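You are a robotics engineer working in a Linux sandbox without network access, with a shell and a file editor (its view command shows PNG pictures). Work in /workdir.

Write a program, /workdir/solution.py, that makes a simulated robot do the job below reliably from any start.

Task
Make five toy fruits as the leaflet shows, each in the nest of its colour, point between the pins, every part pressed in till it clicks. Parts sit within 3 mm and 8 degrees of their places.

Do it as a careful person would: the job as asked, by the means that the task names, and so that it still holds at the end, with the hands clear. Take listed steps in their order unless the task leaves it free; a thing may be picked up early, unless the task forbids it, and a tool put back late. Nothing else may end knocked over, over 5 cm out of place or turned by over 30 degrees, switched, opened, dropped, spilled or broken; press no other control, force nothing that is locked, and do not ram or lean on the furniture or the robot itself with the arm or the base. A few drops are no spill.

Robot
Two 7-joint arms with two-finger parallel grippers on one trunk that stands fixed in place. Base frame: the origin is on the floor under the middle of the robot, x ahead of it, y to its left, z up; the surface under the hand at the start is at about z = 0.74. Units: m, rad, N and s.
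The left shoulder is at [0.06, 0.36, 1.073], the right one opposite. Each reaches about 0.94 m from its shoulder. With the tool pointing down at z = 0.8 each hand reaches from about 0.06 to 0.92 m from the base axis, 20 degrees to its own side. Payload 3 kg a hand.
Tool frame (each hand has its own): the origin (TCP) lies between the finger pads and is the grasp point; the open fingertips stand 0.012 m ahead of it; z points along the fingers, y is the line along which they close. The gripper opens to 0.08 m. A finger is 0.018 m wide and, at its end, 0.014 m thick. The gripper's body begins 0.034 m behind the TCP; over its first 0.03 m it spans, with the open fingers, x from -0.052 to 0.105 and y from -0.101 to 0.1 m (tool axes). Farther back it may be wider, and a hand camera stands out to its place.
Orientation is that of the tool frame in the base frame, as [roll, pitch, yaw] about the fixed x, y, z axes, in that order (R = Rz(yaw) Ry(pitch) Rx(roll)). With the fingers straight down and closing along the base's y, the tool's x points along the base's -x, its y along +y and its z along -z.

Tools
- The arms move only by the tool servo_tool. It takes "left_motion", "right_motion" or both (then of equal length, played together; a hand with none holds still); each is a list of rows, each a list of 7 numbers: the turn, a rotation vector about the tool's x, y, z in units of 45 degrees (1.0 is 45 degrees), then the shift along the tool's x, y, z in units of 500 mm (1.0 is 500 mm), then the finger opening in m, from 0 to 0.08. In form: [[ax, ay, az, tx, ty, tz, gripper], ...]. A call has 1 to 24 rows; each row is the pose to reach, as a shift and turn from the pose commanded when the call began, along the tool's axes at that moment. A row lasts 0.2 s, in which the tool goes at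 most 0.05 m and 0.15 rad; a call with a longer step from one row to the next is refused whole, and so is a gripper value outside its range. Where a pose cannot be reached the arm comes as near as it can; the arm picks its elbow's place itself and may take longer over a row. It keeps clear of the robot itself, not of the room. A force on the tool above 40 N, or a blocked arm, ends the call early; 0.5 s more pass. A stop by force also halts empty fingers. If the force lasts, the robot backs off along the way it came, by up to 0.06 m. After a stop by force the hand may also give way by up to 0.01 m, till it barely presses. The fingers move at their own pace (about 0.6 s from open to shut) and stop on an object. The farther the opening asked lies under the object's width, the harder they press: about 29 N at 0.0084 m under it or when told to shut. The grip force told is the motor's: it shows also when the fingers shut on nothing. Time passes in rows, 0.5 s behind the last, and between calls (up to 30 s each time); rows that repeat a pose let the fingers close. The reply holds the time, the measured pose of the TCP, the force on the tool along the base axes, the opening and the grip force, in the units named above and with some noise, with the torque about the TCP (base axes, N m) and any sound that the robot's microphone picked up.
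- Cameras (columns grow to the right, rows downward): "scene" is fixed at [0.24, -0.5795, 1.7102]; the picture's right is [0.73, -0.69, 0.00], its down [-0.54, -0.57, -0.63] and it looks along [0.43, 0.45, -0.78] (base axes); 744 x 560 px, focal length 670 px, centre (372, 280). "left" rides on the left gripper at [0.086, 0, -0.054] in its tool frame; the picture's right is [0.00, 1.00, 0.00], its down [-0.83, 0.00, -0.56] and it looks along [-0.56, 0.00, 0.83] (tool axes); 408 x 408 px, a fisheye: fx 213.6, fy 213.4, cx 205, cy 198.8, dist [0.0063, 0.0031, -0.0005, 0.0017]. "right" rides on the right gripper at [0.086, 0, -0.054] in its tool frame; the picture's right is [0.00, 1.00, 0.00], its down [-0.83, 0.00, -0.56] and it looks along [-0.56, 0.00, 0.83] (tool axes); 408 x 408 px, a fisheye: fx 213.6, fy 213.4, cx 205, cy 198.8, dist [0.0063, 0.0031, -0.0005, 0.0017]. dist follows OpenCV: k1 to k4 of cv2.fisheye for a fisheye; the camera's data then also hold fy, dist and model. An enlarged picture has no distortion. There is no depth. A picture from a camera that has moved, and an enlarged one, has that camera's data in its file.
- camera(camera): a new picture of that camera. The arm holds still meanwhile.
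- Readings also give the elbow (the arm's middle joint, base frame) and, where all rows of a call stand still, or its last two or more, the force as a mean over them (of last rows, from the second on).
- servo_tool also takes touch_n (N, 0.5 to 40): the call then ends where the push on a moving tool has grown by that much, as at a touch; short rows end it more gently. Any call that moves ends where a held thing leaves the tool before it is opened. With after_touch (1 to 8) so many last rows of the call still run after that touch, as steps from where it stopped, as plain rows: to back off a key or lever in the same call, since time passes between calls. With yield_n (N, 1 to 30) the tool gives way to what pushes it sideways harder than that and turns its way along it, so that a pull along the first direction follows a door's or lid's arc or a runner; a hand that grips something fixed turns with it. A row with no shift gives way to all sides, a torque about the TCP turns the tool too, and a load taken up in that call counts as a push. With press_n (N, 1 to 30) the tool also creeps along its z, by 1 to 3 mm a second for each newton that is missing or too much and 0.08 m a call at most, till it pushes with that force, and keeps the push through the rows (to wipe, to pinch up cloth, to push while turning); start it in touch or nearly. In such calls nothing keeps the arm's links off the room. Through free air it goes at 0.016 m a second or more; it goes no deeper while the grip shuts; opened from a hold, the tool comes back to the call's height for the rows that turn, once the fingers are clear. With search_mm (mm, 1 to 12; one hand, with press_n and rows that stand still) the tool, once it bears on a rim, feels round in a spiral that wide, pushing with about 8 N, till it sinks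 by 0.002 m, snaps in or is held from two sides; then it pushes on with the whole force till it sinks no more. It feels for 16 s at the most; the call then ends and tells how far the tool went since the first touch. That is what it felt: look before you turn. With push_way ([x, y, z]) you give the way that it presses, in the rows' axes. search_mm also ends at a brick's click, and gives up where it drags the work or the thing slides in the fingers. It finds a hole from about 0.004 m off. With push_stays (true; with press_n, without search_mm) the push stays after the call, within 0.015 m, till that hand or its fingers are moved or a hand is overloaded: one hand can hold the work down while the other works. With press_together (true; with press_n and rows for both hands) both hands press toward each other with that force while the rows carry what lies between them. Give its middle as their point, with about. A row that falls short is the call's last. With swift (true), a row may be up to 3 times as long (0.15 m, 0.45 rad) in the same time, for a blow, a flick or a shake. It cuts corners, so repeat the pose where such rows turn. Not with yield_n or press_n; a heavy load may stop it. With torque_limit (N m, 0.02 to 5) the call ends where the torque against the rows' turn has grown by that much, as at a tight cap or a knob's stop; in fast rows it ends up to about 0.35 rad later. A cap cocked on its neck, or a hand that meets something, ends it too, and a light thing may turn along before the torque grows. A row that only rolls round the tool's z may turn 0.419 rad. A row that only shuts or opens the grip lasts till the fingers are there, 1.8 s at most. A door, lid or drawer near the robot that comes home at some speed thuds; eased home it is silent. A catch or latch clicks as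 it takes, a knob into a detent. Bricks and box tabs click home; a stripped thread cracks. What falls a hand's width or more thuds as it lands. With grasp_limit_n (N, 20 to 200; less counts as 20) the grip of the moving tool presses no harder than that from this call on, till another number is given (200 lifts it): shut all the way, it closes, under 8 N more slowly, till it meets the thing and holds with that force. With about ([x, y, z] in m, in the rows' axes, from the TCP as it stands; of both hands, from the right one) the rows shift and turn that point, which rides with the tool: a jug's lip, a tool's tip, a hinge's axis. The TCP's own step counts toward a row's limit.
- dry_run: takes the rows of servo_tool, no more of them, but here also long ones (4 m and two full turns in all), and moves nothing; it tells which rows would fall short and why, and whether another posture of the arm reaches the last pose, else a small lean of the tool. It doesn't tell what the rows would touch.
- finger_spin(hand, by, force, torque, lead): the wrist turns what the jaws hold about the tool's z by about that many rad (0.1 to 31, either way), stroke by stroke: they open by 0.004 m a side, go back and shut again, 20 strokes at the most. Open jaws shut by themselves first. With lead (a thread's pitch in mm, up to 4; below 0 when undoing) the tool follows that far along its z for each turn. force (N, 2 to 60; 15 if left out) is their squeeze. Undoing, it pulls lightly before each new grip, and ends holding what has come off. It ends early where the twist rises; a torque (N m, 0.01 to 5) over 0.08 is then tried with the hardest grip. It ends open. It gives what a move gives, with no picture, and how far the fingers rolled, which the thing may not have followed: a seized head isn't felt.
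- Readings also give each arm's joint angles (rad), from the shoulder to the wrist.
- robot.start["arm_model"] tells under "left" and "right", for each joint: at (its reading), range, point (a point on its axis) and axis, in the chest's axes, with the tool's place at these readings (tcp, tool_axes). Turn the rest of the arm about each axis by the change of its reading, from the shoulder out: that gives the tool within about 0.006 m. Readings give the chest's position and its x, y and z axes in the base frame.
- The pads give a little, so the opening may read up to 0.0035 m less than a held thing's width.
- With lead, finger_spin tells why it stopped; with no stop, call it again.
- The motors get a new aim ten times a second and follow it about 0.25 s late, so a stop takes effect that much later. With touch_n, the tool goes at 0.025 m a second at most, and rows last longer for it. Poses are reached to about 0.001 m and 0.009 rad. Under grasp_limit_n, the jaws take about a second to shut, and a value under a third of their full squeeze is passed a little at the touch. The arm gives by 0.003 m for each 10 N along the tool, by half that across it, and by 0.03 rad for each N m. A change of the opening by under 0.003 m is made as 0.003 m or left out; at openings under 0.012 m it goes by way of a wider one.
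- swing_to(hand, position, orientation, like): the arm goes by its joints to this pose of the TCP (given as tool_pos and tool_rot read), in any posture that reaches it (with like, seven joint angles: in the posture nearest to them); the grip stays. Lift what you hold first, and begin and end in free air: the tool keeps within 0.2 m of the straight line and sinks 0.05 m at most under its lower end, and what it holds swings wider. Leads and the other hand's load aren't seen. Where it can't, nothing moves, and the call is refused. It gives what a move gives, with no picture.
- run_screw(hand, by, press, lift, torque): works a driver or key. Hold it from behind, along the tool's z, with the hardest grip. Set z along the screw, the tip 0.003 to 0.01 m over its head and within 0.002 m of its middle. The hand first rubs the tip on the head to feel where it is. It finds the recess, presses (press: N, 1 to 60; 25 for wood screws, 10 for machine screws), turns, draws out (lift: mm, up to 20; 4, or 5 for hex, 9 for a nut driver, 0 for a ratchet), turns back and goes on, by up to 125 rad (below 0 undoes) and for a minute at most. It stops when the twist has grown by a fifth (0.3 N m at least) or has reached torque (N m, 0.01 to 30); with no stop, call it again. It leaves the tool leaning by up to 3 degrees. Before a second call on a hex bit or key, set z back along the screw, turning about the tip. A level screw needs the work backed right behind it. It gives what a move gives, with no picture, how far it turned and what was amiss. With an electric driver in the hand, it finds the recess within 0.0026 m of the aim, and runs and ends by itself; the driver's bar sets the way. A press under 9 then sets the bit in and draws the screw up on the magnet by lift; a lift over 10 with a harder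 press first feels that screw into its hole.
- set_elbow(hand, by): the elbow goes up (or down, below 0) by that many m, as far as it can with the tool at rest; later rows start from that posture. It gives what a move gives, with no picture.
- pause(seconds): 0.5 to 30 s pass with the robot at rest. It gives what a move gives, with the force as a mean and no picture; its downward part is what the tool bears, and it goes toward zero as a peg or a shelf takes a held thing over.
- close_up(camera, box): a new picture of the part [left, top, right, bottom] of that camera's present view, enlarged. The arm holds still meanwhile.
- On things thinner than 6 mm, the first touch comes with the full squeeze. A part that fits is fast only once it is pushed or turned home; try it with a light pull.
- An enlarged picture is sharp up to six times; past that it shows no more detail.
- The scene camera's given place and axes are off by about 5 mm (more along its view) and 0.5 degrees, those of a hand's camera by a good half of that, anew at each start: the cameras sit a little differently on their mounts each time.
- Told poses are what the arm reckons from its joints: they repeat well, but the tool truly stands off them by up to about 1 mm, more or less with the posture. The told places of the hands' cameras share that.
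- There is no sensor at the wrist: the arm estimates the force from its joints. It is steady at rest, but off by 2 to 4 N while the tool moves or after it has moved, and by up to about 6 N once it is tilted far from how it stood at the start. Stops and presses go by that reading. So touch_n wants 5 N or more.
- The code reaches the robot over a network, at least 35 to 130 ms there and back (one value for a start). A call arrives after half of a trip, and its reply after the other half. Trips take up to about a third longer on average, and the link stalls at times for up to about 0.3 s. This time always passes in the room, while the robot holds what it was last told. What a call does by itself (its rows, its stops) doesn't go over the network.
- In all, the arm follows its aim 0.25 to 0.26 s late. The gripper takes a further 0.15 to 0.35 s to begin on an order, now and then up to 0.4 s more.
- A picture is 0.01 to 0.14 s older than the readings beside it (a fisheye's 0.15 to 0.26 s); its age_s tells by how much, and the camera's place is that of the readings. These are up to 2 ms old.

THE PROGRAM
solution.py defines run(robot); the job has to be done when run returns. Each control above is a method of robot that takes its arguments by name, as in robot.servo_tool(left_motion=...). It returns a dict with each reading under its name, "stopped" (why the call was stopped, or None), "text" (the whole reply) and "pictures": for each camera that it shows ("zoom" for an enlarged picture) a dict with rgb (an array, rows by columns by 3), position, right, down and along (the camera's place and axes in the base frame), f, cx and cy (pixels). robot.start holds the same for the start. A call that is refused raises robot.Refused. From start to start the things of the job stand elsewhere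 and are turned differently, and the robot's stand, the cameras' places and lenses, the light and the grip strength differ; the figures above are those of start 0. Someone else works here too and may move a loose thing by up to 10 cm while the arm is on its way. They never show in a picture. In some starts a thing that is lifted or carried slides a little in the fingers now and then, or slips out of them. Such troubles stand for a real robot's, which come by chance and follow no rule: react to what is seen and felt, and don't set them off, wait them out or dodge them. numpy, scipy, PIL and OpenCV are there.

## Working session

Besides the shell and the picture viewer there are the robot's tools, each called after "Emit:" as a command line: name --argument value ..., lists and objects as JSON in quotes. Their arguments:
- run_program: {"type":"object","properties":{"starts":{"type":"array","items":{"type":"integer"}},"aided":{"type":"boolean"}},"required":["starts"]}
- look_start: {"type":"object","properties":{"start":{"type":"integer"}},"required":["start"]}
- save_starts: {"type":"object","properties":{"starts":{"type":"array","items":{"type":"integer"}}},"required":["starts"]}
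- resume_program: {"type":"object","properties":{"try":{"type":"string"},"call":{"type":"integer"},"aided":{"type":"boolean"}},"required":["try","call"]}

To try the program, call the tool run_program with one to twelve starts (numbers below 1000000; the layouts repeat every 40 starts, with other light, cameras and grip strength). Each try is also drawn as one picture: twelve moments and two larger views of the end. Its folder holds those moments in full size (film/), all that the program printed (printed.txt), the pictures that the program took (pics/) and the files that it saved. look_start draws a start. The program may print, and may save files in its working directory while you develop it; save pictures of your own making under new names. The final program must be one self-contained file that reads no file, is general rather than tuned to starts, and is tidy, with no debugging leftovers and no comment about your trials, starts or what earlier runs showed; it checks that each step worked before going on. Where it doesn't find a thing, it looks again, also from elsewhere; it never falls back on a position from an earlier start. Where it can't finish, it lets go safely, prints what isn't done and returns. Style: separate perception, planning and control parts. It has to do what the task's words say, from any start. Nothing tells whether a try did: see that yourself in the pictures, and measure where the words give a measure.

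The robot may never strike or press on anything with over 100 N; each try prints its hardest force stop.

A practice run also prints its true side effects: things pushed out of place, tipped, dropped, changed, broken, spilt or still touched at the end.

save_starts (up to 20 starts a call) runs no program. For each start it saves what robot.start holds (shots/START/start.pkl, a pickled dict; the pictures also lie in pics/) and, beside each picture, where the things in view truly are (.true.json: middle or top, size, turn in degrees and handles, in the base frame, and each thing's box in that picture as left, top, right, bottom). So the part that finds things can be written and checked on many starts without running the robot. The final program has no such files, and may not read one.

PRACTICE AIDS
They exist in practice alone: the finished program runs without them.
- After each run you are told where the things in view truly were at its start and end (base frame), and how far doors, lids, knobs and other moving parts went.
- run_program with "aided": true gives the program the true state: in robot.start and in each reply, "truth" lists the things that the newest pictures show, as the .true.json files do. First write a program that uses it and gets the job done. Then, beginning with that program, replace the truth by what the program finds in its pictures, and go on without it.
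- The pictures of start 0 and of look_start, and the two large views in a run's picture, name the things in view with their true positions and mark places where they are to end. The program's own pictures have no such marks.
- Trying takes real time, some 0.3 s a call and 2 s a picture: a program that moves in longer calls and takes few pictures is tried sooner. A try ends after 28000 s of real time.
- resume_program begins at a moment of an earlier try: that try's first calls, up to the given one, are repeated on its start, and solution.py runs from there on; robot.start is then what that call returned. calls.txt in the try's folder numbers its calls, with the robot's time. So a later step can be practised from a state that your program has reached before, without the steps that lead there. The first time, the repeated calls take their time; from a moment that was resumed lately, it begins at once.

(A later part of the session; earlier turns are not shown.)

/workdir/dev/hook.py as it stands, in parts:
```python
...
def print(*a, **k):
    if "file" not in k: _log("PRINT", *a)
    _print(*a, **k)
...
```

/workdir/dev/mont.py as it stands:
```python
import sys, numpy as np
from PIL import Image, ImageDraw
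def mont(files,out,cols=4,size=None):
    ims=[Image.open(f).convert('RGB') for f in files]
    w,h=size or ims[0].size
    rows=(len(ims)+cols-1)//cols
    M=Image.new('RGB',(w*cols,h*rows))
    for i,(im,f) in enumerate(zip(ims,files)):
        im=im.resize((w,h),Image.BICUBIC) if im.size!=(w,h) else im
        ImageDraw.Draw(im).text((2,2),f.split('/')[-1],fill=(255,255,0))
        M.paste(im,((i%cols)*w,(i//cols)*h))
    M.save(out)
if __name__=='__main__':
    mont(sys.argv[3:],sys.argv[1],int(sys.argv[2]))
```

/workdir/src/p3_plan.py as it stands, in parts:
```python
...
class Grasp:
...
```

Emit:
run_program --starts '[0,1,2,3,4,5]' --aided true

```text
start 0: the program ran to its end; ended at 1172 s after 1034 calls; force stops 2, the hardest at 50 N; side effects: none; picture: runs/014_start0/film.png
truly, at the start (base frame, m): orange back shell middle [0.614, 0.143, 0.752], turned -50.0 degrees; dark leaf sprig middle [0.813, -0.034, 0.758], turned -76.0 degrees; orange face shell middle [0.836, -0.474, 0.768], turned -118.0 degrees; yellow back shell middle [0.747, 0.11, 0.752], turned -90.0 degrees; dark leaf sprig middle [0.823, -0.094, 0.758], turned -87.0 degrees; yellow face shell middle [0.895, -0.51, 0.768], turned -63.0 degrees; red back shell middle [0.633, 0.086, 0.752], turned -5.0 degrees; dark leaf sprig middle [0.834, -0.156, 0.758], turned -78.0 degrees; red face shell middle [0.774, -0.461, 0.768], turned -88.0 degrees; purple back shell middle [0.719, 0.169, 0.752], turned 85.0 degrees; dark leaf sprig middle [0.844, -0.218, 0.758], turned -72.0 degrees; purple face shell middle [0.775, -0.529, 0.768], turned -148.0 degrees; green back shell middle [0.68, 0.123, 0.752], turned -135.0 degrees; dark leaf sprig middle [0.854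, -0.278, 0.758], turned -83.0 degrees; green face shell middle [0.839, -0.537, 0.768], turned -83.0 degrees; small steel tray middle [0.676, 0.125, 0.747], turned 15.0 degrees
truly, at the end (base frame, m): orange back shell middle [0.728, -0.06, 0.762], turned -95.0 degrees; dark leaf sprig middle [0.705, -0.058, 0.771], turned -94.0 degrees; orange face shell middle [0.728, -0.06, 0.78], turned -95.0 degrees; yellow back shell middle [0.728, -0.122, 0.762], turned -90.0 degrees; dark leaf sprig middle [0.705, -0.122, 0.771], turned -88.0 degrees; yellow face shell middle [0.728, -0.122, 0.78], turned -90.0 degrees; red back shell middle [0.728, -0.184, 0.762], turned -90.0 degrees; dark leaf sprig middle [0.695, -0.203, 0.754], turned -37.0 degrees; red face shell middle [0.774, -0.461, 0.768], turned -88.0 degrees; purple back shell middle [0.728, -0.246, 0.762], turned -90.0 degrees; dark leaf sprig middle [0.705, -0.182, 0.772], turned -109.0 degrees; purple face shell middle [0.775, -0.529, 0.768], turned -148.0 degrees; green back shell middle [0.728, -0.308, 0.762], turned -90.0 degrees; dark leaf sprig middle [0.854, -0.278, 0.758], turned -83.0 degrees; green face shell middle [0.839, -0.537, 0.768], turned -83.0 degrees; blender jug middle [0.665, 0.7, 0.776], turned -90.0 degrees
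orange fruit: the orange face shell has shifted in the fingers
green fruit: the green back shell lies askew
red fruit: the sprig is not where it was
red fruit: the fingers missed the sprig
red fruit: the fingers missed the sprig
red fruit: the fingers met something above the sprig
red fruit: the fingers met something above the sprig
red fruit: the fingers met something above the sprig
red fruit: the fingers met something above the sprig
purple fruit: the fingers met something above the sprig
purple fruit: the fingers met something above the sprig
purple fruit: the fingers met something above the sprig
purple fruit: the fingers met something above the sprig
purple fruit: the fingers met something above the sprig
purple fruit: the fingers met something above the sprig
purple fruit: the fingers met something above the sprig
purple fruit: the fingers met something above the sprig
purple fruit: the fingers met something above the sprig
green fruit: the fingers met something above the sprig
green fruit: the fingers met something above the sprig
green fruit: the fingers met something above the sprig
green fruit: the fingers met something above the sprig
green fruit: the fingers met something above the sprig
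green fruit: the fingers met something above the sprig
green fruit: the fingers met something above the sprig
green fruit: the fingers met something above the sprig
green fruit: the fingers met something above the sprig
yellow fruit: the yellow face shell has shifted in the fingers
Not done: red sprig, red face, purple sprig, purple face, green sprig, green face
calls 1034 time 1172.0

start 1: the program ran to its end; ended at 724 s after 553 calls; force stops 0; side effects: none; picture: runs/014_start1/film.png
truly, at the start (base frame, m): orange back shell middle [0.621, 0.127, 0.752], turned -55.0 degrees; dark leaf sprig middle [0.763, -0.05, 0.758], turned -80.0 degrees; orange face shell middle [0.778, -0.445, 0.768], turned -122.0 degrees; yellow back shell middle [0.751, 0.082, 0.752], turned -95.0 degrees; dark leaf sprig middle [0.769, -0.111, 0.758], turned -91.0 degrees; yellow face shell middle [0.834, -0.484, 0.768], turned -67.0 degrees; red back shell middle [0.636, 0.069, 0.752], turned -10.0 degrees; dark leaf sprig middle [0.776, -0.173, 0.758], turned -82.0 degrees; red face shell middle [0.716, -0.428, 0.768], turned -92.0 degrees; purple back shell middle [0.728, 0.143, 0.752], turned 80.0 degrees; dark leaf sprig middle [0.782, -0.236, 0.758], turned -76.0 degrees; purple face shell middle [0.713, -0.496, 0.768], turned -152.0 degrees; green back shell middle [0.685, 0.102, 0.752], turned -140.0 degrees; dark leaf sprig middle [0.788, -0.296, 0.758], turned -87.0 degrees; green face shell middle [0.777, -0.508, 0.768], turned -87.0 degrees; sprig rest middle [0.776, -0.173, 0.748], turned -84.0 degrees
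truly, at the end (base frame, m): orange back shell middle [0.678, -0.06, 0.762], turned -91.0 degrees; dark leaf sprig middle [0.655, -0.06, 0.771], turned -92.0 degrees; orange face shell middle [0.678, -0.06, 0.78], turned -91.0 degrees; yellow back shell middle [0.678, -0.122, 0.762], turned -89.0 degrees; dark leaf sprig middle [0.655, -0.122, 0.771], turned -93.0 degrees; yellow face shell middle [0.678, -0.122, 0.78], turned -90.0 degrees; dark leaf sprig middle [0.655, -0.184, 0.771], turned -91.0 degrees; red face shell middle [0.678, -0.184, 0.78], turned -89.0 degrees; purple back shell middle [0.678, -0.246, 0.762], turned -90.0 degrees; dark leaf sprig middle [0.655, -0.246, 0.771], turned -93.0 degrees; purple face shell middle [0.678, -0.245, 0.78], turned -84.0 degrees; green back shell middle [0.678, -0.308, 0.762], turned -90.0 degrees; dark leaf sprig middle [0.655, -0.308, 0.771], turned -89.0 degrees; green face shell middle [0.678, -0.308, 0.78], turned -90.0 degrees; blender jug middle [0.615, 0.7, 0.776], turned -90.0 degrees; peg board middle [0.767, -0.472, 0.756], turned -102.0 degrees
purple fruit: the purple back shell lies askew
All five fruits are made.
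calls 553 time 724.1

start 2: the program ran to its end; ended at 510 s after 386 calls; force stops 0; side effects: none; picture: runs/014_start2/film.png
truly, at the start (base frame, m): orange back shell middle [0.733, 0.192, 0.752], turned -66.0 degrees; dark leaf sprig middle [0.766, 0.026, 0.758], turned -80.0 degrees; orange face shell middle [0.644, -0.43, 0.768], turned -115.0 degrees; yellow back shell middle [0.852, 0.123, 0.752], turned -106.0 degrees; dark leaf sprig middle [0.772, -0.034, 0.758], turned -91.0 degrees; yellow face shell middle [0.705, -0.462, 0.768], turned -60.0 degrees; red back shell middle [0.736, 0.132, 0.752], turned -21.0 degrees; dark leaf sprig middle [0.779, -0.097, 0.758], turned -82.0 degrees; red face shell middle [0.58, -0.421, 0.768], turned -85.0 degrees; purple back shell middle [0.841, 0.187, 0.752], turned 69.0 degrees; dark leaf sprig middle [0.786, -0.159, 0.758], turned -76.0 degrees; purple face shell middle [0.586, -0.489, 0.768], turned -145.0 degrees; green back shell middle [0.791, 0.155, 0.752], turned -151.0 degrees; dark leaf sprig middle [0.792, -0.219, 0.758], turned -87.0 degrees; green face shell middle [0.651, -0.493, 0.768], turned -80.0 degrees; sprig rest middle [0.779, -0.097, 0.748], turned -84.0 degrees
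truly, at the end (base frame, m): orange back shell middle [0.678, -0.01, 0.762], turned -90.0 degrees; dark leaf sprig middle [0.655, -0.01, 0.771], turned -91.0 degrees; orange face shell middle [0.678, -0.01, 0.78], turned -89.0 degrees; yellow back shell middle [0.678, -0.072, 0.762], turned -91.0 degrees; dark leaf sprig middle [0.574, 0.019, 0.742], turned -34.0 degrees; yellow face shell middle [0.705, -0.462, 0.768], turned -60.0 degrees; red back shell middle [0.678, -0.134, 0.762], turned -90.0 degrees; dark leaf sprig middle [0.572, -0.011, 0.744], turned -61.0 degrees; red face shell middle [0.58, -0.421, 0.768], turned -85.0 degrees; purple back shell middle [0.678, -0.196, 0.762], turned -90.0 degrees; dark leaf sprig middle [0.786, -0.159, 0.758], turned -76.0 degrees; purple face shell middle [0.586, -0.489, 0.768], turned -145.0 degrees; green back shell middle [0.575, -0.169, 0.748], turned 82.0 degrees; dark leaf sprig middle [0.792, -0.219, 0.758], turned -87.0 degrees; green face shell middle [0.651, -0.493, 0.768], turned -80.0 degrees; peg board middle [0.637, -0.458, 0.756], turned -95.0 degrees
green fruit: the green back shell slipped out of the fingers
green fruit: neither hand can take the green back shell
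green fruit: neither hand can take the green back shell
green fruit: neither hand can take the green back shell
green fruit: neither hand can take the green back shell
green fruit: neither hand can take the green back shell
green fruit: neither hand can take the green back shell
green fruit: neither hand can take the green back shell
yellow fruit: the sprig is not where it was
yellow fruit: the sprig has shifted in the fingers
Not done: the right arm stopped: stopped in row 11 (right hand): the held thing left the tool; the commanded pose is now the measured one
Traceback (most recent call last):
  File "solution.py", line 1364, in run
    _run(robot)
    ~~~~^^^^^^^
  File "solution.py", line 1268, in run
    job.finish()
    ~~~~~~~~~~^^
  File "solution.py", line 1355, in g
    r = f(self, *a, **k)
  File "solution.py", line 1250, in finish
    self.park(hand)
    ~~~~~~~~~^^^^^^
  File "solution.py", line 975, in park
    self.travel(hand, home)
    ~~~~~~~~~~~^^^^^^^^^^^^
  File "solution.py", line 970, in travel
    hand.move(*route(hand.arm, hand.pose, goal, hand.opening, obstacles), exact=exact)
    ~~~~~~~~~^^^^^^^^^^^^^^^^^^^^^^^^^^^^^^^^^^^^^^^^^^^^^^^^^^^^^^^^^^^^^^^^^^^^^^^^^
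  File "solution.py", line 893, in move
    self.follow([pose for start, end in legs for pose in self.arm.between(start, end)])
    ~~~~~~~~~~~^^^^^^^^^^^^^^^^^^^^^^^^^^^^^^^^^^^^^^^^^^^^^^^^^^^^^^^^^^^^^^^^^^^^^^^^
  File "solution.py", line 886, in follow
    raise Trouble(f"the {self.load} slipped out of the fingers")
<run_path>.Trouble: the sprig slipped out of the fingers

calls 386 time 510.3

start 3: the program ran to its end; ended at 955 s after 857 calls; force stops 0; side effects: none; picture: runs/014_start3/film.png
truly, at the start (base frame, m): orange back shell middle [0.657, 0.139, 0.752], turned -70.0 degrees; dark leaf sprig middle [0.778, -0.061, 0.758], turned -87.0 degrees; orange face shell middle [0.831, -0.408, 0.768], turned -97.0 degrees; yellow back shell middle [0.771, 0.064, 0.752], turned -110.0 degrees; dark leaf sprig middle [0.777, -0.122, 0.758], turned -98.0 degrees; yellow face shell middle [0.899, -0.42, 0.768], turned -42.0 degrees; red back shell middle [0.656, 0.079, 0.752], turned -25.0 degrees; dark leaf sprig middle [0.775, -0.185, 0.758], turned -89.0 degrees; red face shell middle [0.768, -0.418, 0.768], turned -67.0 degrees; purple back shell middle [0.765, 0.128, 0.752], turned 65.0 degrees; dark leaf sprig middle [0.774, -0.248, 0.758], turned -83.0 degrees; purple face shell middle [0.794, -0.481, 0.768], turned -127.0 degrees; green back shell middle [0.712, 0.099, 0.752], turned -155.0 degrees; dark leaf sprig middle [0.772, -0.308, 0.758], turned -94.0 degrees; green face shell middle [0.857, -0.466, 0.768], turned -62.0 degrees; sprig rest middle [0.775, -0.185, 0.748], turned -91.0 degrees
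truly, at the end (base frame, m): orange back shell middle [0.678, -0.06, 0.762], turned -90.0 degrees; dark leaf sprig middle [0.655, -0.06, 0.771], turned -89.0 degrees; orange face shell middle [0.678, -0.06, 0.78], turned -90.0 degrees; yellow back shell middle [0.678, -0.122, 0.762], turned -90.0 degrees; dark leaf sprig middle [0.655, -0.122, 0.771], turned -90.0 degrees; yellow face shell middle [0.899, -0.42, 0.768], turned -42.0 degrees; dark leaf sprig middle [0.655, -0.184, 0.771], turned -89.0 degrees; red face shell middle [0.678, -0.184, 0.78], turned -90.0 degrees; purple back shell middle [0.678, -0.246, 0.762], turned -90.0 degrees; dark leaf sprig middle [0.655, -0.246, 0.771], turned -90.0 degrees; purple face shell middle [0.678, -0.246, 0.78], turned -90.0 degrees; green back shell middle [0.678, -0.308, 0.762], turned -89.0 degrees; dark leaf sprig middle [0.655, -0.308, 0.771], turned -90.0 degrees; green face shell middle [0.857, -0.466, 0.768], turned -62.0 degrees; blender jug middle [0.615, 0.7, 0.776], turned -90.0 degrees
green fruit: the green back shell has shifted in the fingers
yellow fruit: no face for the yellow fruit was found
yellow fruit: no face for the yellow fruit was found
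yellow fruit: no face for the yellow fruit was found
yellow fruit: no face for the yellow fruit was found
yellow fruit: no face for the yellow fruit was found
yellow fruit: no face for the yellow fruit was found
yellow fruit: no face for the yellow fruit was found
yellow fruit: no face for the yellow fruit was found
yellow fruit: no face for the yellow fruit was found
green fruit: no face for the green fruit was found
green fruit: no face for the green fruit was found
green fruit: no face for the green fruit was found
green fruit: no face for the green fruit was found
green fruit: no face for the green fruit was found
green fruit: no face for the green fruit was found
green fruit: no face for the green fruit was found
green fruit: no face for the green fruit was found
green fruit: no face for the green fruit was found
Not done: yellow face, green face
calls 857 time 954.6

start 4: the program ran to its end; ended at 1116 s after 1010 calls; force stops 0; side effects: none; picture: runs/014_start4/film.png
truly, at the start (base frame, m): orange back shell middle [0.645, 0.177, 0.752], turned -78.0 degrees; dark leaf sprig middle [0.783, -0.041, 0.758], turned -88.0 degrees; orange face shell middle [0.621, -0.379, 0.768], turned -134.0 degrees; yellow back shell middle [0.747, 0.086, 0.752], turned -118.0 degrees; dark leaf sprig middle [0.782, -0.101, 0.758], turned -99.0 degrees; yellow face shell middle [0.668, -0.43, 0.768], turned -79.0 degrees; red back shell middle [0.636, 0.117, 0.752], turned -33.0 degrees; dark leaf sprig middle [0.78, -0.164, 0.758], turned -90.0 degrees; red face shell middle [0.564, -0.35, 0.768], turned -104.0 degrees; purple back shell middle [0.75, 0.151, 0.752], turned 57.0 degrees; dark leaf sprig middle [0.778, -0.227, 0.758],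 turned -84.0 degrees; purple face shell middle [0.547, -0.416, 0.768], turned -164.0 degrees; green back shell middle [0.694, 0.129, 0.752], turned -163.0 degrees; dark leaf sprig middle [0.776, -0.288, 0.758], turned -95.0 degrees; green face shell middle [0.607, -0.441, 0.768], turned -99.0 degrees; sprig rest middle [0.78, -0.164, 0.748], turned -92.0 degrees
truly, at the end (base frame, m): orange back shell middle [0.678, -0.01, 0.762], turned -89.0 degrees; dark leaf sprig middle [0.655, -0.01, 0.771], turned -89.0 degrees; orange face shell middle [0.678, -0.01, 0.78], turned -89.0 degrees; yellow back shell middle [0.678, -0.072, 0.762], turned -90.0 degrees; dark leaf sprig middle [0.655, -0.072, 0.771], turned -89.0 degrees; yellow face shell middle [0.678, -0.072, 0.78], turned -90.0 degrees; red back shell middle [0.678, -0.134, 0.762], turned -90.0 degrees; dark leaf sprig middle [0.655, -0.134, 0.771], turned -90.0 degrees; red face shell middle [0.678, -0.134, 0.78], turned -90.0 degrees; purple back shell middle [0.678, -0.196, 0.762], turned -90.0 degrees; dark leaf sprig middle [0.655, -0.196, 0.771], turned -91.0 degrees; purple face shell middle [0.678, -0.196, 0.781], turned -89.0 degrees; green back shell middle [0.678, -0.258, 0.762], turned -90.0 degrees; dark leaf sprig middle [0.736, -0.44, 0.742], turned 121.0 degrees; green face shell middle [0.607, -0.441, 0.768], turned -99.0 degrees; peg board middle [0.605, -0.404, 0.756], turned -114.0 degrees
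green fruit: the green back shell lies askew
green fruit: the sprig is not where it was
green fruit: no sprig for the green fruit was found
green fruit: no sprig for the green fruit was found
green fruit: no sprig for the green fruit was found
green fruit: no sprig for the green fruit was found
green fruit: no sprig for the green fruit was found
green fruit: no sprig for the green fruit was found
green fruit: no sprig for the green fruit was found
yellow fruit: the yellow face shell has shifted in the fingers
purple fruit: the purple face shell is not where it was
purple fruit: the purple face shell lies askew
purple fruit: the purple face shell is not where it was
purple fruit: no face for the purple fruit was found
purple fruit: no face for the purple fruit was found
purple fruit: no face for the purple fruit was found
purple fruit: no face for the purple fruit was found
purple fruit: no face for the purple fruit was found
Not done: purple face, green sprig, green face
calls 1010 time 1116.1

start 5: the program ran to its end; ended at 667 s after 522 calls; force stops 0; side effects: none; picture: runs/014_start5/film.png
truly, at the start (base frame, m): orange back shell middle [0.515, 0.118, 0.752], turned -35.0 degrees; dark leaf sprig middle [0.788, -0.04, 0.758], turned -75.0 degrees; orange face shell middle [0.733, -0.412, 0.768], turned -94.0 degrees; yellow back shell middle [0.652, 0.122, 0.752], turned -75.0 degrees; dark leaf sprig middle [0.8, -0.099, 0.758], turned -86.0 degrees; yellow face shell middle [0.802, -0.42, 0.768], turned -39.0 degrees; red back shell middle [0.549, 0.069, 0.752], turned 10.0 degrees; dark leaf sprig middle [0.813, -0.161, 0.758], turned -77.0 degrees; red face shell middle [0.671, -0.426, 0.768], turned -64.0 degrees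; purple back shell middle [0.609, 0.171, 0.752], turned 100.0 degrees; dark leaf sprig middle [0.825, -0.223, 0.758], turned -71.0 degrees; purple face shell middle [0.7, -0.487, 0.768], turned -124.0 degrees; green back shell middle [0.584, 0.117, 0.752], turned -120.0 degrees; dark leaf sprig middle [0.837, -0.282, 0.758], turned -82.0 degrees; green face shell middle [0.762, -0.468, 0.768], turned -59.0 degrees; small steel tray middle [0.579, 0.118, 0.747], turned 30.0 degrees
truly, at the end (base frame, m): orange back shell middle [0.678, -0.01, 0.762], turned -90.0 degrees; dark leaf sprig middle [0.655, -0.01, 0.771], turned -89.0 degrees; orange face shell middle [0.678, -0.01, 0.78], turned -90.0 degrees; yellow back shell middle [0.678, -0.072, 0.762], turned -90.0 degrees; dark leaf sprig middle [0.655, -0.072, 0.771], turned -90.0 degrees; yellow face shell middle [0.678, -0.072, 0.779], turned -90.0 degrees; red back shell middle [0.678, -0.134, 0.762], turned -90.0 degrees; dark leaf sprig middle [0.655, -0.134, 0.771], turned -88.0 degrees; red face shell middle [0.678, -0.134, 0.78], turned -90.0 degrees; purple back shell middle [0.678, -0.196, 0.762], turned -90.0 degrees; dark leaf sprig middle [0.655, -0.196, 0.771], turned -88.0 degrees; purple face shell middle [0.678, -0.196, 0.78], turned -90.0 degrees; green back shell middle [0.678, -0.258, 0.762], turned -90.0 degrees; dark leaf sprig middle [0.655, -0.258, 0.771], turned -90.0 degrees; green face shell middle [0.678, -0.258, 0.78], turned -90.0 degrees; peg board middle [0.737, -0.441, 0.756], turned -74.0 degrees
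All five fruits are made.
calls 522 time 667.1
```

```bash
cd /workdir; cat > dev/lg.py <<'EOF'
import sys,re
# lg.py run from to : condensed log
f=f'/workdir/runs/{sys.argv[1]}/log.txt'; a,b=(int(sys.argv[2]),int(sys.argv[3])) if len(sys.argv)>3 else (0,10**9)
for l in open(f):
    m=re.match(r'\[\s*(\d+)\s+([\d.]+)\] (.*)',l)
    if not m: print(l.rstrip()); continue
    n=int(m[1]); t=m[3]
    if not a<=n<=b: continue
    if re.match(r'(measure_seat|measure_in_hand|place|let_go|  jig|recover)',t): continue
    if 'touch_n' in t and 'STOPPED' not in t: continue
    t=re.sub(r" \{'left.*\}",'',t); t=re.sub(r' \d+\.\ds$','',t); t=re.sub(r'\[[a-z ]+\]$','',t); t=t.replace('call servo_tool ','').replace("Grasp(side=",'').replace('azimuth=','az').replace('flipped=','F')
    t=re.sub(r'(-> (pick|measure_in_hand)) .*? d\[',r'\1 d[',t)
    print(n,t[:230])
EOF
grep -n "leaflet q\|mount q" runs/014_*/log.txt | cut -c1-120; grep -h "PLAN" runs/014_start0/log.txt | head -12 | cut -c1-200;  python3 dev/lg.py 014_start0 60 215
```

```text
runs/014_start0/log.txt:2:[   6    7.5]   mount q0.85 d[-0.8 -4.  -0.3] r[-0.1  0.   0.1]
runs/014_start0/log.txt:3:[  10   10.5]   mount q1.00 d[ 0.6 -1.   0.8] r[-0.1 -0.3 -0.1]
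runs/014_start0/log.txt:5:[  15   19.6]   leaflet q0.56 (957.5,-119.3,740.0) h-6.0 l0.0 2.4s
runs/014_start1/log.txt:2:[   8   10.8]   mount q0.97 d[1.7 2.2 4.3] r[ 0.1 -0.1  0. ]
runs/014_start1/log.txt:3:[  12   13.7]   mount q1.00 d[-1.2  3.1  3.2] r[-0.  -0.2 -0.1]
runs/014_start1/log.txt:5:[  17   22.8]   leaflet q0.57 (910.5,-149.6,740.0) h4.0 l0.0 2.5s
runs/014_start2/log.txt:2:[   6    8.8]   mount q1.00 d[ 1.7  1.5 -6.7] r[ 0.   0.1 -0.2]
runs/014_start2/log.txt:3:[  10   11.7]   mount q1.00 d[ 1.8 -0.  -3.3] r[-0.  -0.2 -0.1]
runs/014_start2/log.txt:5:[  15   20.8]   leaflet q0.55 (890.3,-197.0,740.0) h-10.0 l0.0 2.4s
runs/014_start3/log.txt:2:[   6    8.2]   mount q0.96 d[ 2.4 -2.9  4.8] r[-0.1 -0.1 -0. ]
runs/014_start3/log.txt:3:[  10   11.2]   mount q0.94 d[ 2.4 -3.5  1.7] r[ 0.1  0.1 -0. ]
runs/014_start3/log.txt:5:[  15   20.4]   leaflet q0.59 (888.2,-64.6,740.0) h-6.0 l0.0 2.5s
runs/014_start4/log.txt:2:[   6    8.9]   mount q0.99 d[-0.6 -2.  -0.5] r[-0.   0.2  0.2]
runs/014_start4/log.txt:3:[  10   12.0]   mount q0.97 d[ 2.7 -0.7 -1.3] r[-0.   0.1  0.2]
runs/014_start4/log.txt:5:[  15   21.5]   leaflet q0.58 (865.1,-34.7,740.0) h-8.0 l0.0 2.4s
runs/014_start5/log.txt:2:[   8   11.0]   mount q0.99 d[-2.4  0.2  1. ] r[0.  0.1 0.2]
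runs/014_start5/log.txt:3:[  12   13.7]   mount q0.97 d[-1.9 -1.8 -2.3] r[-0.  -0.2 -0.1]
runs/014_start5/log.txt:5:[  17   22.6]   leaflet q0.57 (893.1,-44.9,740.0) h4.0 l0.0 2.4s
[  70   53.8] PLAN orange back shell at (610.7,140.4,760.7) h40.1 l0.9: Grasp(side='right', azimuth=0, pitch=0, flipped=False) final=True cost 0 goal (724.1,-59.6,770.3) h-0.1 l0.0 0.5s
[  97   94.8] PLAN sprig at (813.0,-33.4,759.1) h13.5 l5.6: Grasp(side='right', azimuth=0, pitch=-5, flipped=False) final=True cost 9 goal (704.8,-59.6,771.2) h-0.1 l0.0 0.1s
[ 132  139.2] PLAN orange face shell at (832.3,-471.9,760.4) h-28.1 l1.0: Grasp(side='right', azimuth=0, pitch=-5, flipped=False) final=True cost 6 goal (724.7,-59.6,771.8) h-4.6 l0.1 0.3s
[ 169  181.8] PLAN orange face shell at (540.5,-34.5,741.5) h-4.5 l1.5: Grasp(side='right', azimuth=0, pitch=0, flipped=False) final=True cost 1 goal (724.6,-59.8,771.7) h-4.7 l0.1 0.6s
[ 190  216.2] PLAN yellow back shell at (743.3,110.0,760.1) h-0.2 l0.5: Grasp(side='left', azimuth=0, pitch=-15, flipped=False) final=True cost 22 goal (724.1,-121.6,770.2) h-0.1 l0.0 0.4s
[ 218  259.1] PLAN red back shell at (633.5,82.9,759.6) h84.9 l0.5: Grasp(side='right', azimuth=0, pitch=0, flipped=False) final=True cost 4 goal (724.1,-184.2,770.1) h0.1 l0.0 0.4s
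[ 246  305.8] PLAN purple back shell at (721.7,168.2,759.3) h175.3 l0.1: Grasp(side='right', azimuth=22, pitch=25, flipped=False) final=True cost 37 goal (724.0,-245.6,770.1) h-0.0 l0.0 0.4s
[ 275  354.6] PLAN green back shell at (677.3,125.4,758.9) h-45.6 l2.1: Grasp(side='right', azimuth=22, pitch=-10, flipped=False) final=True cost 20 goal (724.1,-307.6,770.1) h0.0 l0.0 0.4s
[ 305  400.4] PLAN green back shell at (725.3,-307.6,770.9) h-9.2 l0.2: Grasp(side='right', azimuth=0, pitch=0, flipped=False) final=True cost 0 goal (724.3,-307.6,769.9) h-0.1 l0.0 0.3s
[ 328  430.8] PLAN sprig at (824.3,-94.1,757.7) h2.5 l5.7: Grasp(side='right', azimuth=0, pitch=0, flipped=False) final=True cost 9 goal (704.6,-122.2,771.1) h0.1 l0.0 0.0s
[ 364  476.8] PLAN sprig at (834.5,-156.1,757.8) h11.6 l5.9: Grasp(side='right', azimuth=0, pitch=0, flipped=False) final=True cost 2 goal (704.6,-183.6,771.1) h-0.0 l0.0 0.0s
[ 410  518.8] PLAN sprig at (844.3,-217.5,757.4) h17.3 l5.5: Grasp(side='right', azimuth=0, pitch=0, flipped=False) final=True cost 11 goal (705.4,-183.4,771.3) h-0.2 l0.0 0.0s
67   find face orange q0.92 (832.3,-471.9,760.4) h-28.1 l1.0 ERR [-0.5  0.4 -7.7] yaw -0.1 
68   find face yellow q0.95 (891.8,-510.7,759.6) h27.1 l1.1 ERR [-0.   0.9 -8.4] yaw 0.1 
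69   find face green q0.84 (834.7,-536.4,760.8) h7.5 l1.3 ERR [-0.8  1.1 -7.3] yaw 0.5 
70   find face purple q0.88 (774.1,-526.7,758.0) h-57.7 l0.7 ERR [  1.   -0.7 -10. ] yaw 0.3 
70 assemble back orange
70 PLAN orange back shell at (610.7,140.4,760.7) h40.1 l0.9: 'right', az0, pitch=0, FFalse) final=True cost 0 goal (724.1,-59.6,770.3) h-0.1 l0.0
70 pick right orange back shell right
74   find back orange q0.89 (610.9,141.0,760.5) h39.9 l0.3 ERR [-0.3  0.3  8.5] yaw -0.1 
75   find back red q0.75 (633.5,82.9,759.6) h84.9 l0.5 ERR [0.8 0.5 7.6] yaw -0.1 
76   find back green q0.62 (677.3,125.7,760.8) h-44.9 l4.1 ERR [-0.2  0.1  8.6] yaw 0.1 
86   -> pick d[-0.6 -0.4  7. ] r[  -0.  -180.    -0.1]
88   -> measure_seat (724.2,-59.6,770.2) h-0.1 l0.0 
89   find back orange q0.76 (679.8,-59.6,814.4) h4.9 l2.6 ERR [0.4 0.7 8.2] yaw 4.9 
89   -> measure_in_hand d[-0.4  0.1  6.3] r[  -7.6 -177.4    1.3]
94    {'press_n': 14}  ['heard: snap'] [-6.3, -3.6, 15.5] [0.7242, -0.0597, 0.7771] 0.0329
97 assemble sprig orange
97 PLAN sprig at (813.0,-33.4,759.1) h13.5 l5.6: 'right', az0, pitch=-5, FFalse) final=True cost 9 goal (704.8,-59.6,771.2) h-0.1 l0.0
97 pick right sprig right
100   find sprig leaf q0.96 (813.7,-34.2,758.2) h13.6 l5.4 ERR [ 0.1 -0.3  0.1] yaw -0.4 
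101   find sprig leaf q0.93 (824.3,-94.1,757.7) h2.5 l5.7 ERR [ 0.7 -0.1 -0.3] yaw -0.5 
109   -> pick d[-9.4  0.4  8. ] r[   0.6 -174.9    0.2]
111   -> measure_seat (705.4,-58.1,771.4) h-4.5 l0.0 
112   find sprig leaf q0.72 (729.9,-59.2,820.8) h1.0 l1.2 ERR [ 0.3  0.8 -0.2] yaw -0.0 
112   -> measure_in_hand d[-10.5   0.2   8.2] r[  -1.2 -175.9    0.3]
120 press_home sprig orange
123   -> measure_seat (705.3,-58.0,771.5) h-4.6 l0.1 
124   find sprig leaf q0.95 (704.6,-57.9,772.5) h-4.2 l0.4 ERR [0.  1.1 0.5] yaw -0.2 
130    {'press_n': 16}  ['heard: snap'] [-7.5, -1.9, 16.1] [0.7093, -0.0582, 0.786] 0.0
132 assemble face orange
132 PLAN orange face shell at (832.3,-471.9,760.4) h-28.1 l1.0: 'right', az0, pitch=-5, FFalse) final=True cost 6 goal (724.7,-59.6,771.8) h-4.6 l0.1
132 pick right orange face shell right
136   find face orange q0.94 (833.1,-471.9,760.0) h-28.3 l1.6 ERR [ 0.3  0.4 -8.1] yaw -0.3 
137   find face red q0.90 (770.7,-461.1,759.5) h0.9 l2.6 ERR [ 0.3 -0.  -8.7] yaw -1.1 
138   find face yellow q0.95 (892.9,-510.9,759.6) h27.0 l0.4 ERR [ 1.1  0.8 -8.4] yaw -0.0 
139   find face green q0.73 (837.3,-538.3,758.5) h6.8 l0.8 ERR [ 1.9 -0.9 -9.5] yaw -0.2 
149   -> pick d[ 0.1 -0.7 10.7] r[   0.3 -175.2    0.6]
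152   -> measure_seat (724.6,-59.8,771.7) h-4.7 l0.1 
153   find face orange q0.80 (721.5,-58.8,816.7) h-5.8 l16.1 ERR [ 0.1  2.9 -8.3] yaw -0.8 
153   -> measure_in_hand d[-0.2  0.3 11.6] r[   3.5 -173.5   25.1]
153 PRINT orange fruit: the orange face shell has shifted in the fingers
153 set_down right orange face shell  
155    {'touch_n': 6} STOPPED stopped in row 2 (right hand): the force on the tool changed by as much as was asked; the commanded pose now lies on the row's line, as far along as the tool got [] [0.2, 0.2, 0.1] [0.5394, -0.0329, 0.756
159 survey ['orange']
168   find face orange q0.79 (540.5,-34.5,741.5) h-4.5 l1.5 ERR [-1.   0.2 -6.6] yaw 0.5 
169   find back orange q0.66 (735.6,-48.8,757.2) h-5.1 l3.1 ERR [11.1 10.8 -4.9] yaw -0.1 
169 PLAN orange face shell at (540.5,-34.5,741.5) h-4.5 l1.5: 'right', az0, pitch=0, FFalse) final=True cost 1 goal (724.6,-59.8,771.7) h-4.7 l0.1
169 pick right orange face shell right
172   find face orange q0.87 (541.8,-33.7,739.5) h-5.0 l0.5 ERR [ 0.4  1.  -8.5] yaw -0.0 
181   -> pick d[ 0.7 -0.5 13.6] r[  -0.  -179.8   -0.2]
183   -> measure_seat (724.5,-59.7,771.7) h-4.7 l0.2 
184   find face orange q0.80 (723.9,-59.6,814.5) h-5.0 l1.2 ERR [ 0.5  0.1 -8.6] yaw 0.0 
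184   -> measure_in_hand d[ 0.8  0.1 13.1] r[   0.1 -178.6   -1. ]
187    {'press_n': 14}  ['heard: snap'] [-5.5, -2.0, 14.8] [0.7255, -0.0601, 0.784] 0.0328
190 assemble back yellow
190 PLAN yellow back shell at (743.3,110.0,760.1) h-0.2 l0.5: 'left', az0, pitch=-15, FFalse) final=True cost 22 goal (724.1,-121.6,770.2) h-0.1 l0.0
192 pick left yellow back shell left
196   find back yellow q0.80 (743.8,110.1,760.1) h0.2 l0.4 ERR [0.4 0.1 8.1] yaw 0.2 
197   find back green q0.83 (677.3,125.4,759.7) h-44.0 l1.3 ERR [-0.1 -0.1  7.7] yaw 1.0 
198   find back purple q0.58 (721.7,168.4,760.1) h174.8 l1.6 ERR [-0.9 -0.2  8.2] yaw -0.2 
208   -> pick d[-0.3  0.2  6.5] r[  -0.4 -165.1    0.3]
210   -> measure_seat (724.0,-122.2,770.1) h0.1 l0.0 
211   find back yellow q0.75 (667.0,-121.1,811.0) h-0.9 l0.8 ERR [ 1.6 -0.2  7.9] yaw 0.1 
211   -> measure_in_hand d[-1.2  0.1  7.1] r[   0.3 -164.1    0.1]
215    {'press_n': 14}  ['heard: snap'] [2.5, 4.1, 14.3] [0.7233, -0.1224, 0.7762] 0.033
```

```bash
cd /workdir && python3 dev/lg.py 014_start0 246 500 | grep -v "find \(back\|face\)" | head -70; cd runs/014_start0; python3 ../../dev/mont.py /tmp/m.png 4 ov0089.jpg ov0153.jpg ov0076.jpg ov0198.jpg $(ls ov03[6-9]*.jpg ov04[0-4]*.jpg | head -16)
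```

```text
246 assemble back purple
246 PLAN purple back shell at (721.7,168.2,759.3) h175.3 l0.1: 'right', az22, pitch=25, FFalse) final=True cost 37 goal (724.0,-245.6,770.1) h-0.0 l0.0
246 pick right purple back shell right
262   -> pick d[-0.5 -0.4  6.7] r[-29.8 152.7  -6.5]
266   -> measure_seat (724.1,-245.6,770.1) h0.0 l0.0 
267   -> measure_in_hand d[-0.9 -0.1  7.1] r[-29.8 151.1  -6. ]
272    {'press_n': 14}  ['heard: snap'] [-4.0, -0.1, 14.9] [0.7274, -0.2448, 0.7762] 0.033
275 assemble back green
275 PLAN green back shell at (677.3,125.4,758.9) h-45.6 l2.1: 'right', az22, pitch=-10, FFalse) final=True cost 20 goal (724.1,-307.6,770.1) h0.0 l0.0
275 pick right green back shell right
287   -> pick d[-0.1 -0.1  6.7] r[  32.7 -166.7   -3.2]
290   -> measure_seat (724.2,-307.6,770.1) h0.0 l0.0 
291   -> measure_in_hand d[-1.3 -0.1  4.6] r[  34.7 -170.2  -18.9]
296    {'press_n': 14}  [] [-4.8, 0.0, 14.9] [0.7234, -0.3103, 0.7773] 0.0322
297    {'press_n': 19}  [] [-6.9, -0.1, 18.5] [0.7234, -0.3102, 0.7773] 0.0322
300 press_home green back shell green
303   -> measure_seat (724.3,-307.6,769.9) h-0.1 l0.0 
304 PRINT green fruit: the green back shell lies askew
305 PLAN green back shell at (725.3,-307.6,770.9) h-9.2 l0.2: 'right', az0, pitch=0, FFalse) final=True cost 0 goal (724.3,-307.6,769.9) h-0.1 l0.0
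305 pick right green back shell right
317   -> pick d[-0.1 -0.   6.5] r[  -0.3 -179.9   -0.5]
319   -> measure_seat (724.4,-307.5,770.0) h-0.1 l0.0 
320   -> measure_in_hand d[-1.1  0.   7. ] r[ -1.  179.7   0.7]
325    {'press_n': 14}  ['heard: snap'] [-5.7, 1.8, 13.7] [0.7244, -0.3077, 0.7768] 0.0328
328 assemble sprig yellow
328 PLAN sprig at (824.3,-94.1,757.7) h2.5 l5.7: 'right', az0, pitch=0, FFalse) final=True cost 9 goal (704.6,-122.2,771.1) h0.1 l0.0
328 pick right sprig right
331   find sprig leaf q0.99 (823.6,-93.5,758.5) h2.9 l5.8 ERR [-0.   0.5  0.4] yaw -0.1 
332   find sprig leaf q0.91 (834.5,-156.1,757.8) h11.6 l5.9 ERR [-0.1 -0.3 -0.3] yaw -0.4 
340   -> pick d[-9.9  0.1  6.9] r[  -0.1 -180.     0. ]
342   -> measure_seat (705.3,-121.8,771.3) h0.4 l0.0 
343   find sprig leaf q0.71 (733.5,-122.9,820.9) h-0.6 l0.2 ERR [-0.1  0.1 -0.1] yaw 0.4 
343   -> measure_in_hand d[-9.9 -0.1  6.9] r[   1.1 -179.9    0.1]
352 press_home sprig yellow
355   -> measure_seat (705.0,-121.8,771.3) h0.3 l0.1 
356   find sprig leaf q0.93 (704.2,-121.8,772.5) h2.1 l0.1 ERR [-0.4  0.2  0.5] yaw 0.1 
362    {'press_n': 16}  ['heard: snap'] [-8.1, -2.0, 16.0] [0.7089, -0.1213, 0.7859] 0.0
364 assemble sprig red
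364 PLAN sprig at (834.5,-156.1,757.8) h11.6 l5.9: 'right', az0, pitch=0, FFalse) final=True cost 2 goal (704.6,-183.6,771.1) h-0.0 l0.0
364 pick right sprig right
367   find sprig leaf q0.99 (834.1,-155.8,758.4) h11.5 l5.6 ERR [-0.5  0.1  0.4] yaw -0.5 
368   find sprig leaf q0.84 (845.3,-217.9,757.6) h17.6 l6.1 ERR [ 0.7 -0.1 -0.5] yaw -0.4 
378   -> pick d[-9.9 -1.   7.5] r[   0.  -179.9    0.2]
380   -> measure_seat (705.6,-183.6,771.1) h-0.2 l0.0 
381   find sprig leaf q0.78 (734.6,-184.5,820.5) h-0.8 l1.1 ERR [-0.   0.5  0.5] yaw 0.2 
381   -> measure_in_hand d[-10.1  -0.3   7.6] r[ -1.8 179.2   0.2]
390 press_home sprig red
393   -> measure_seat (705.4,-183.4,771.3) h-0.2 l0.0 
394   find sprig leaf q0.38 (711.2,-184.9,758.9) h0.7 l2.1 ERR [ 3.6  0.1 -6.1] yaw -6.3 
394 PRINT red fruit: the sprig is not where it was
395 survey ['leaf']
404   find sprig leaf q0.50 (710.0,-182.1,760.4) h21.0 l23.0 ERR [ 2.4  2.7 -4.8] yaw 14.0 
405   find sprig leaf q0.86 (705.8,-121.0,769.2) h2.4 l1.0 ERR [ 0.2  1.  -1.8] yaw 0.4 
406   find sprig leaf q0.85 (844.3,-217.5,757.4) h17.3 l5.5 ERR [-0.2  0.3 -0.6] yaw -0.7 
407   find sprig leaf q0.85 (853.9,-277.4,757.8) h6.5 l5.7 ERR [-0.7  0.5 -0.3] yaw -0.5 
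408   find sprig leaf q0.85 (706.0,-120.8,768.7) h2.5 l1.0 ERR [ 0.4  1.2 -2.3] yaw 0.5 
409   find sprig leaf q0.71 (707.2,-55.1,767.1) h-4.0 l0.8 ERR [ 1.6  3.  -3.9] yaw -0.0 
410   find sprig leaf q0.72 (707.5,-54.6,766.4) h-3.9 l1.0 ERR [ 1.9  3.4 -4.6] yaw 0.1 
410 PLAN sprig at (844.3,-217.5,757.4) h17.3 l5.5: 'right', az0, pitch=0, FFalse) final=True cost 11 goal (705.4,-183.4,771.3) h-0.2 l0.0
410 pick right sprig right
413   find sprig leaf q0.98 (844.4,-217.9,758.2) h17.4 l5.6 ERR [-0.1 -0.1  0.1] yaw -0.6 
414   find sprig leaf q0.96 (854.4,-277.5,758.3) h6.6 l5.7 ERR [-0.2  0.4  0.2] yaw -0.4 
423   -> pick d[-10.3   0.5   7. ] r[  -0.2 -179.9    0.4]
425   -> measure_seat (705.6,-183.6,771.1) h-0.2 l0.0 
426   find sprig leaf q0.78 (735.1,-183.6,822.5) h-0.3 l0.5 ERR [0.5 0.4 0.5] yaw -0.3 
426   -> measure_in_hand d[-10.    0.1   6.2] r[  -0.1 -179.8    1.5]
435 survey ['leaf']
444   find sprig leaf q0.93 (692.3,-184.2,754.7) h-2.9 l5.2 ERR [-0.3  0.8  0.6] yaw 0.1 
445   find sprig leaf q0.87 (706.1,-120.4,769.2) h2.3 l0.8 ERR [ 0.5  1.6 -1.8] yaw 0.3 
446   find sprig leaf q0.85 (854.8,-276.8,757.8) h6.5 l5.9 ERR [ 0.2  1.2 -0.3] yaw -0.5 
```

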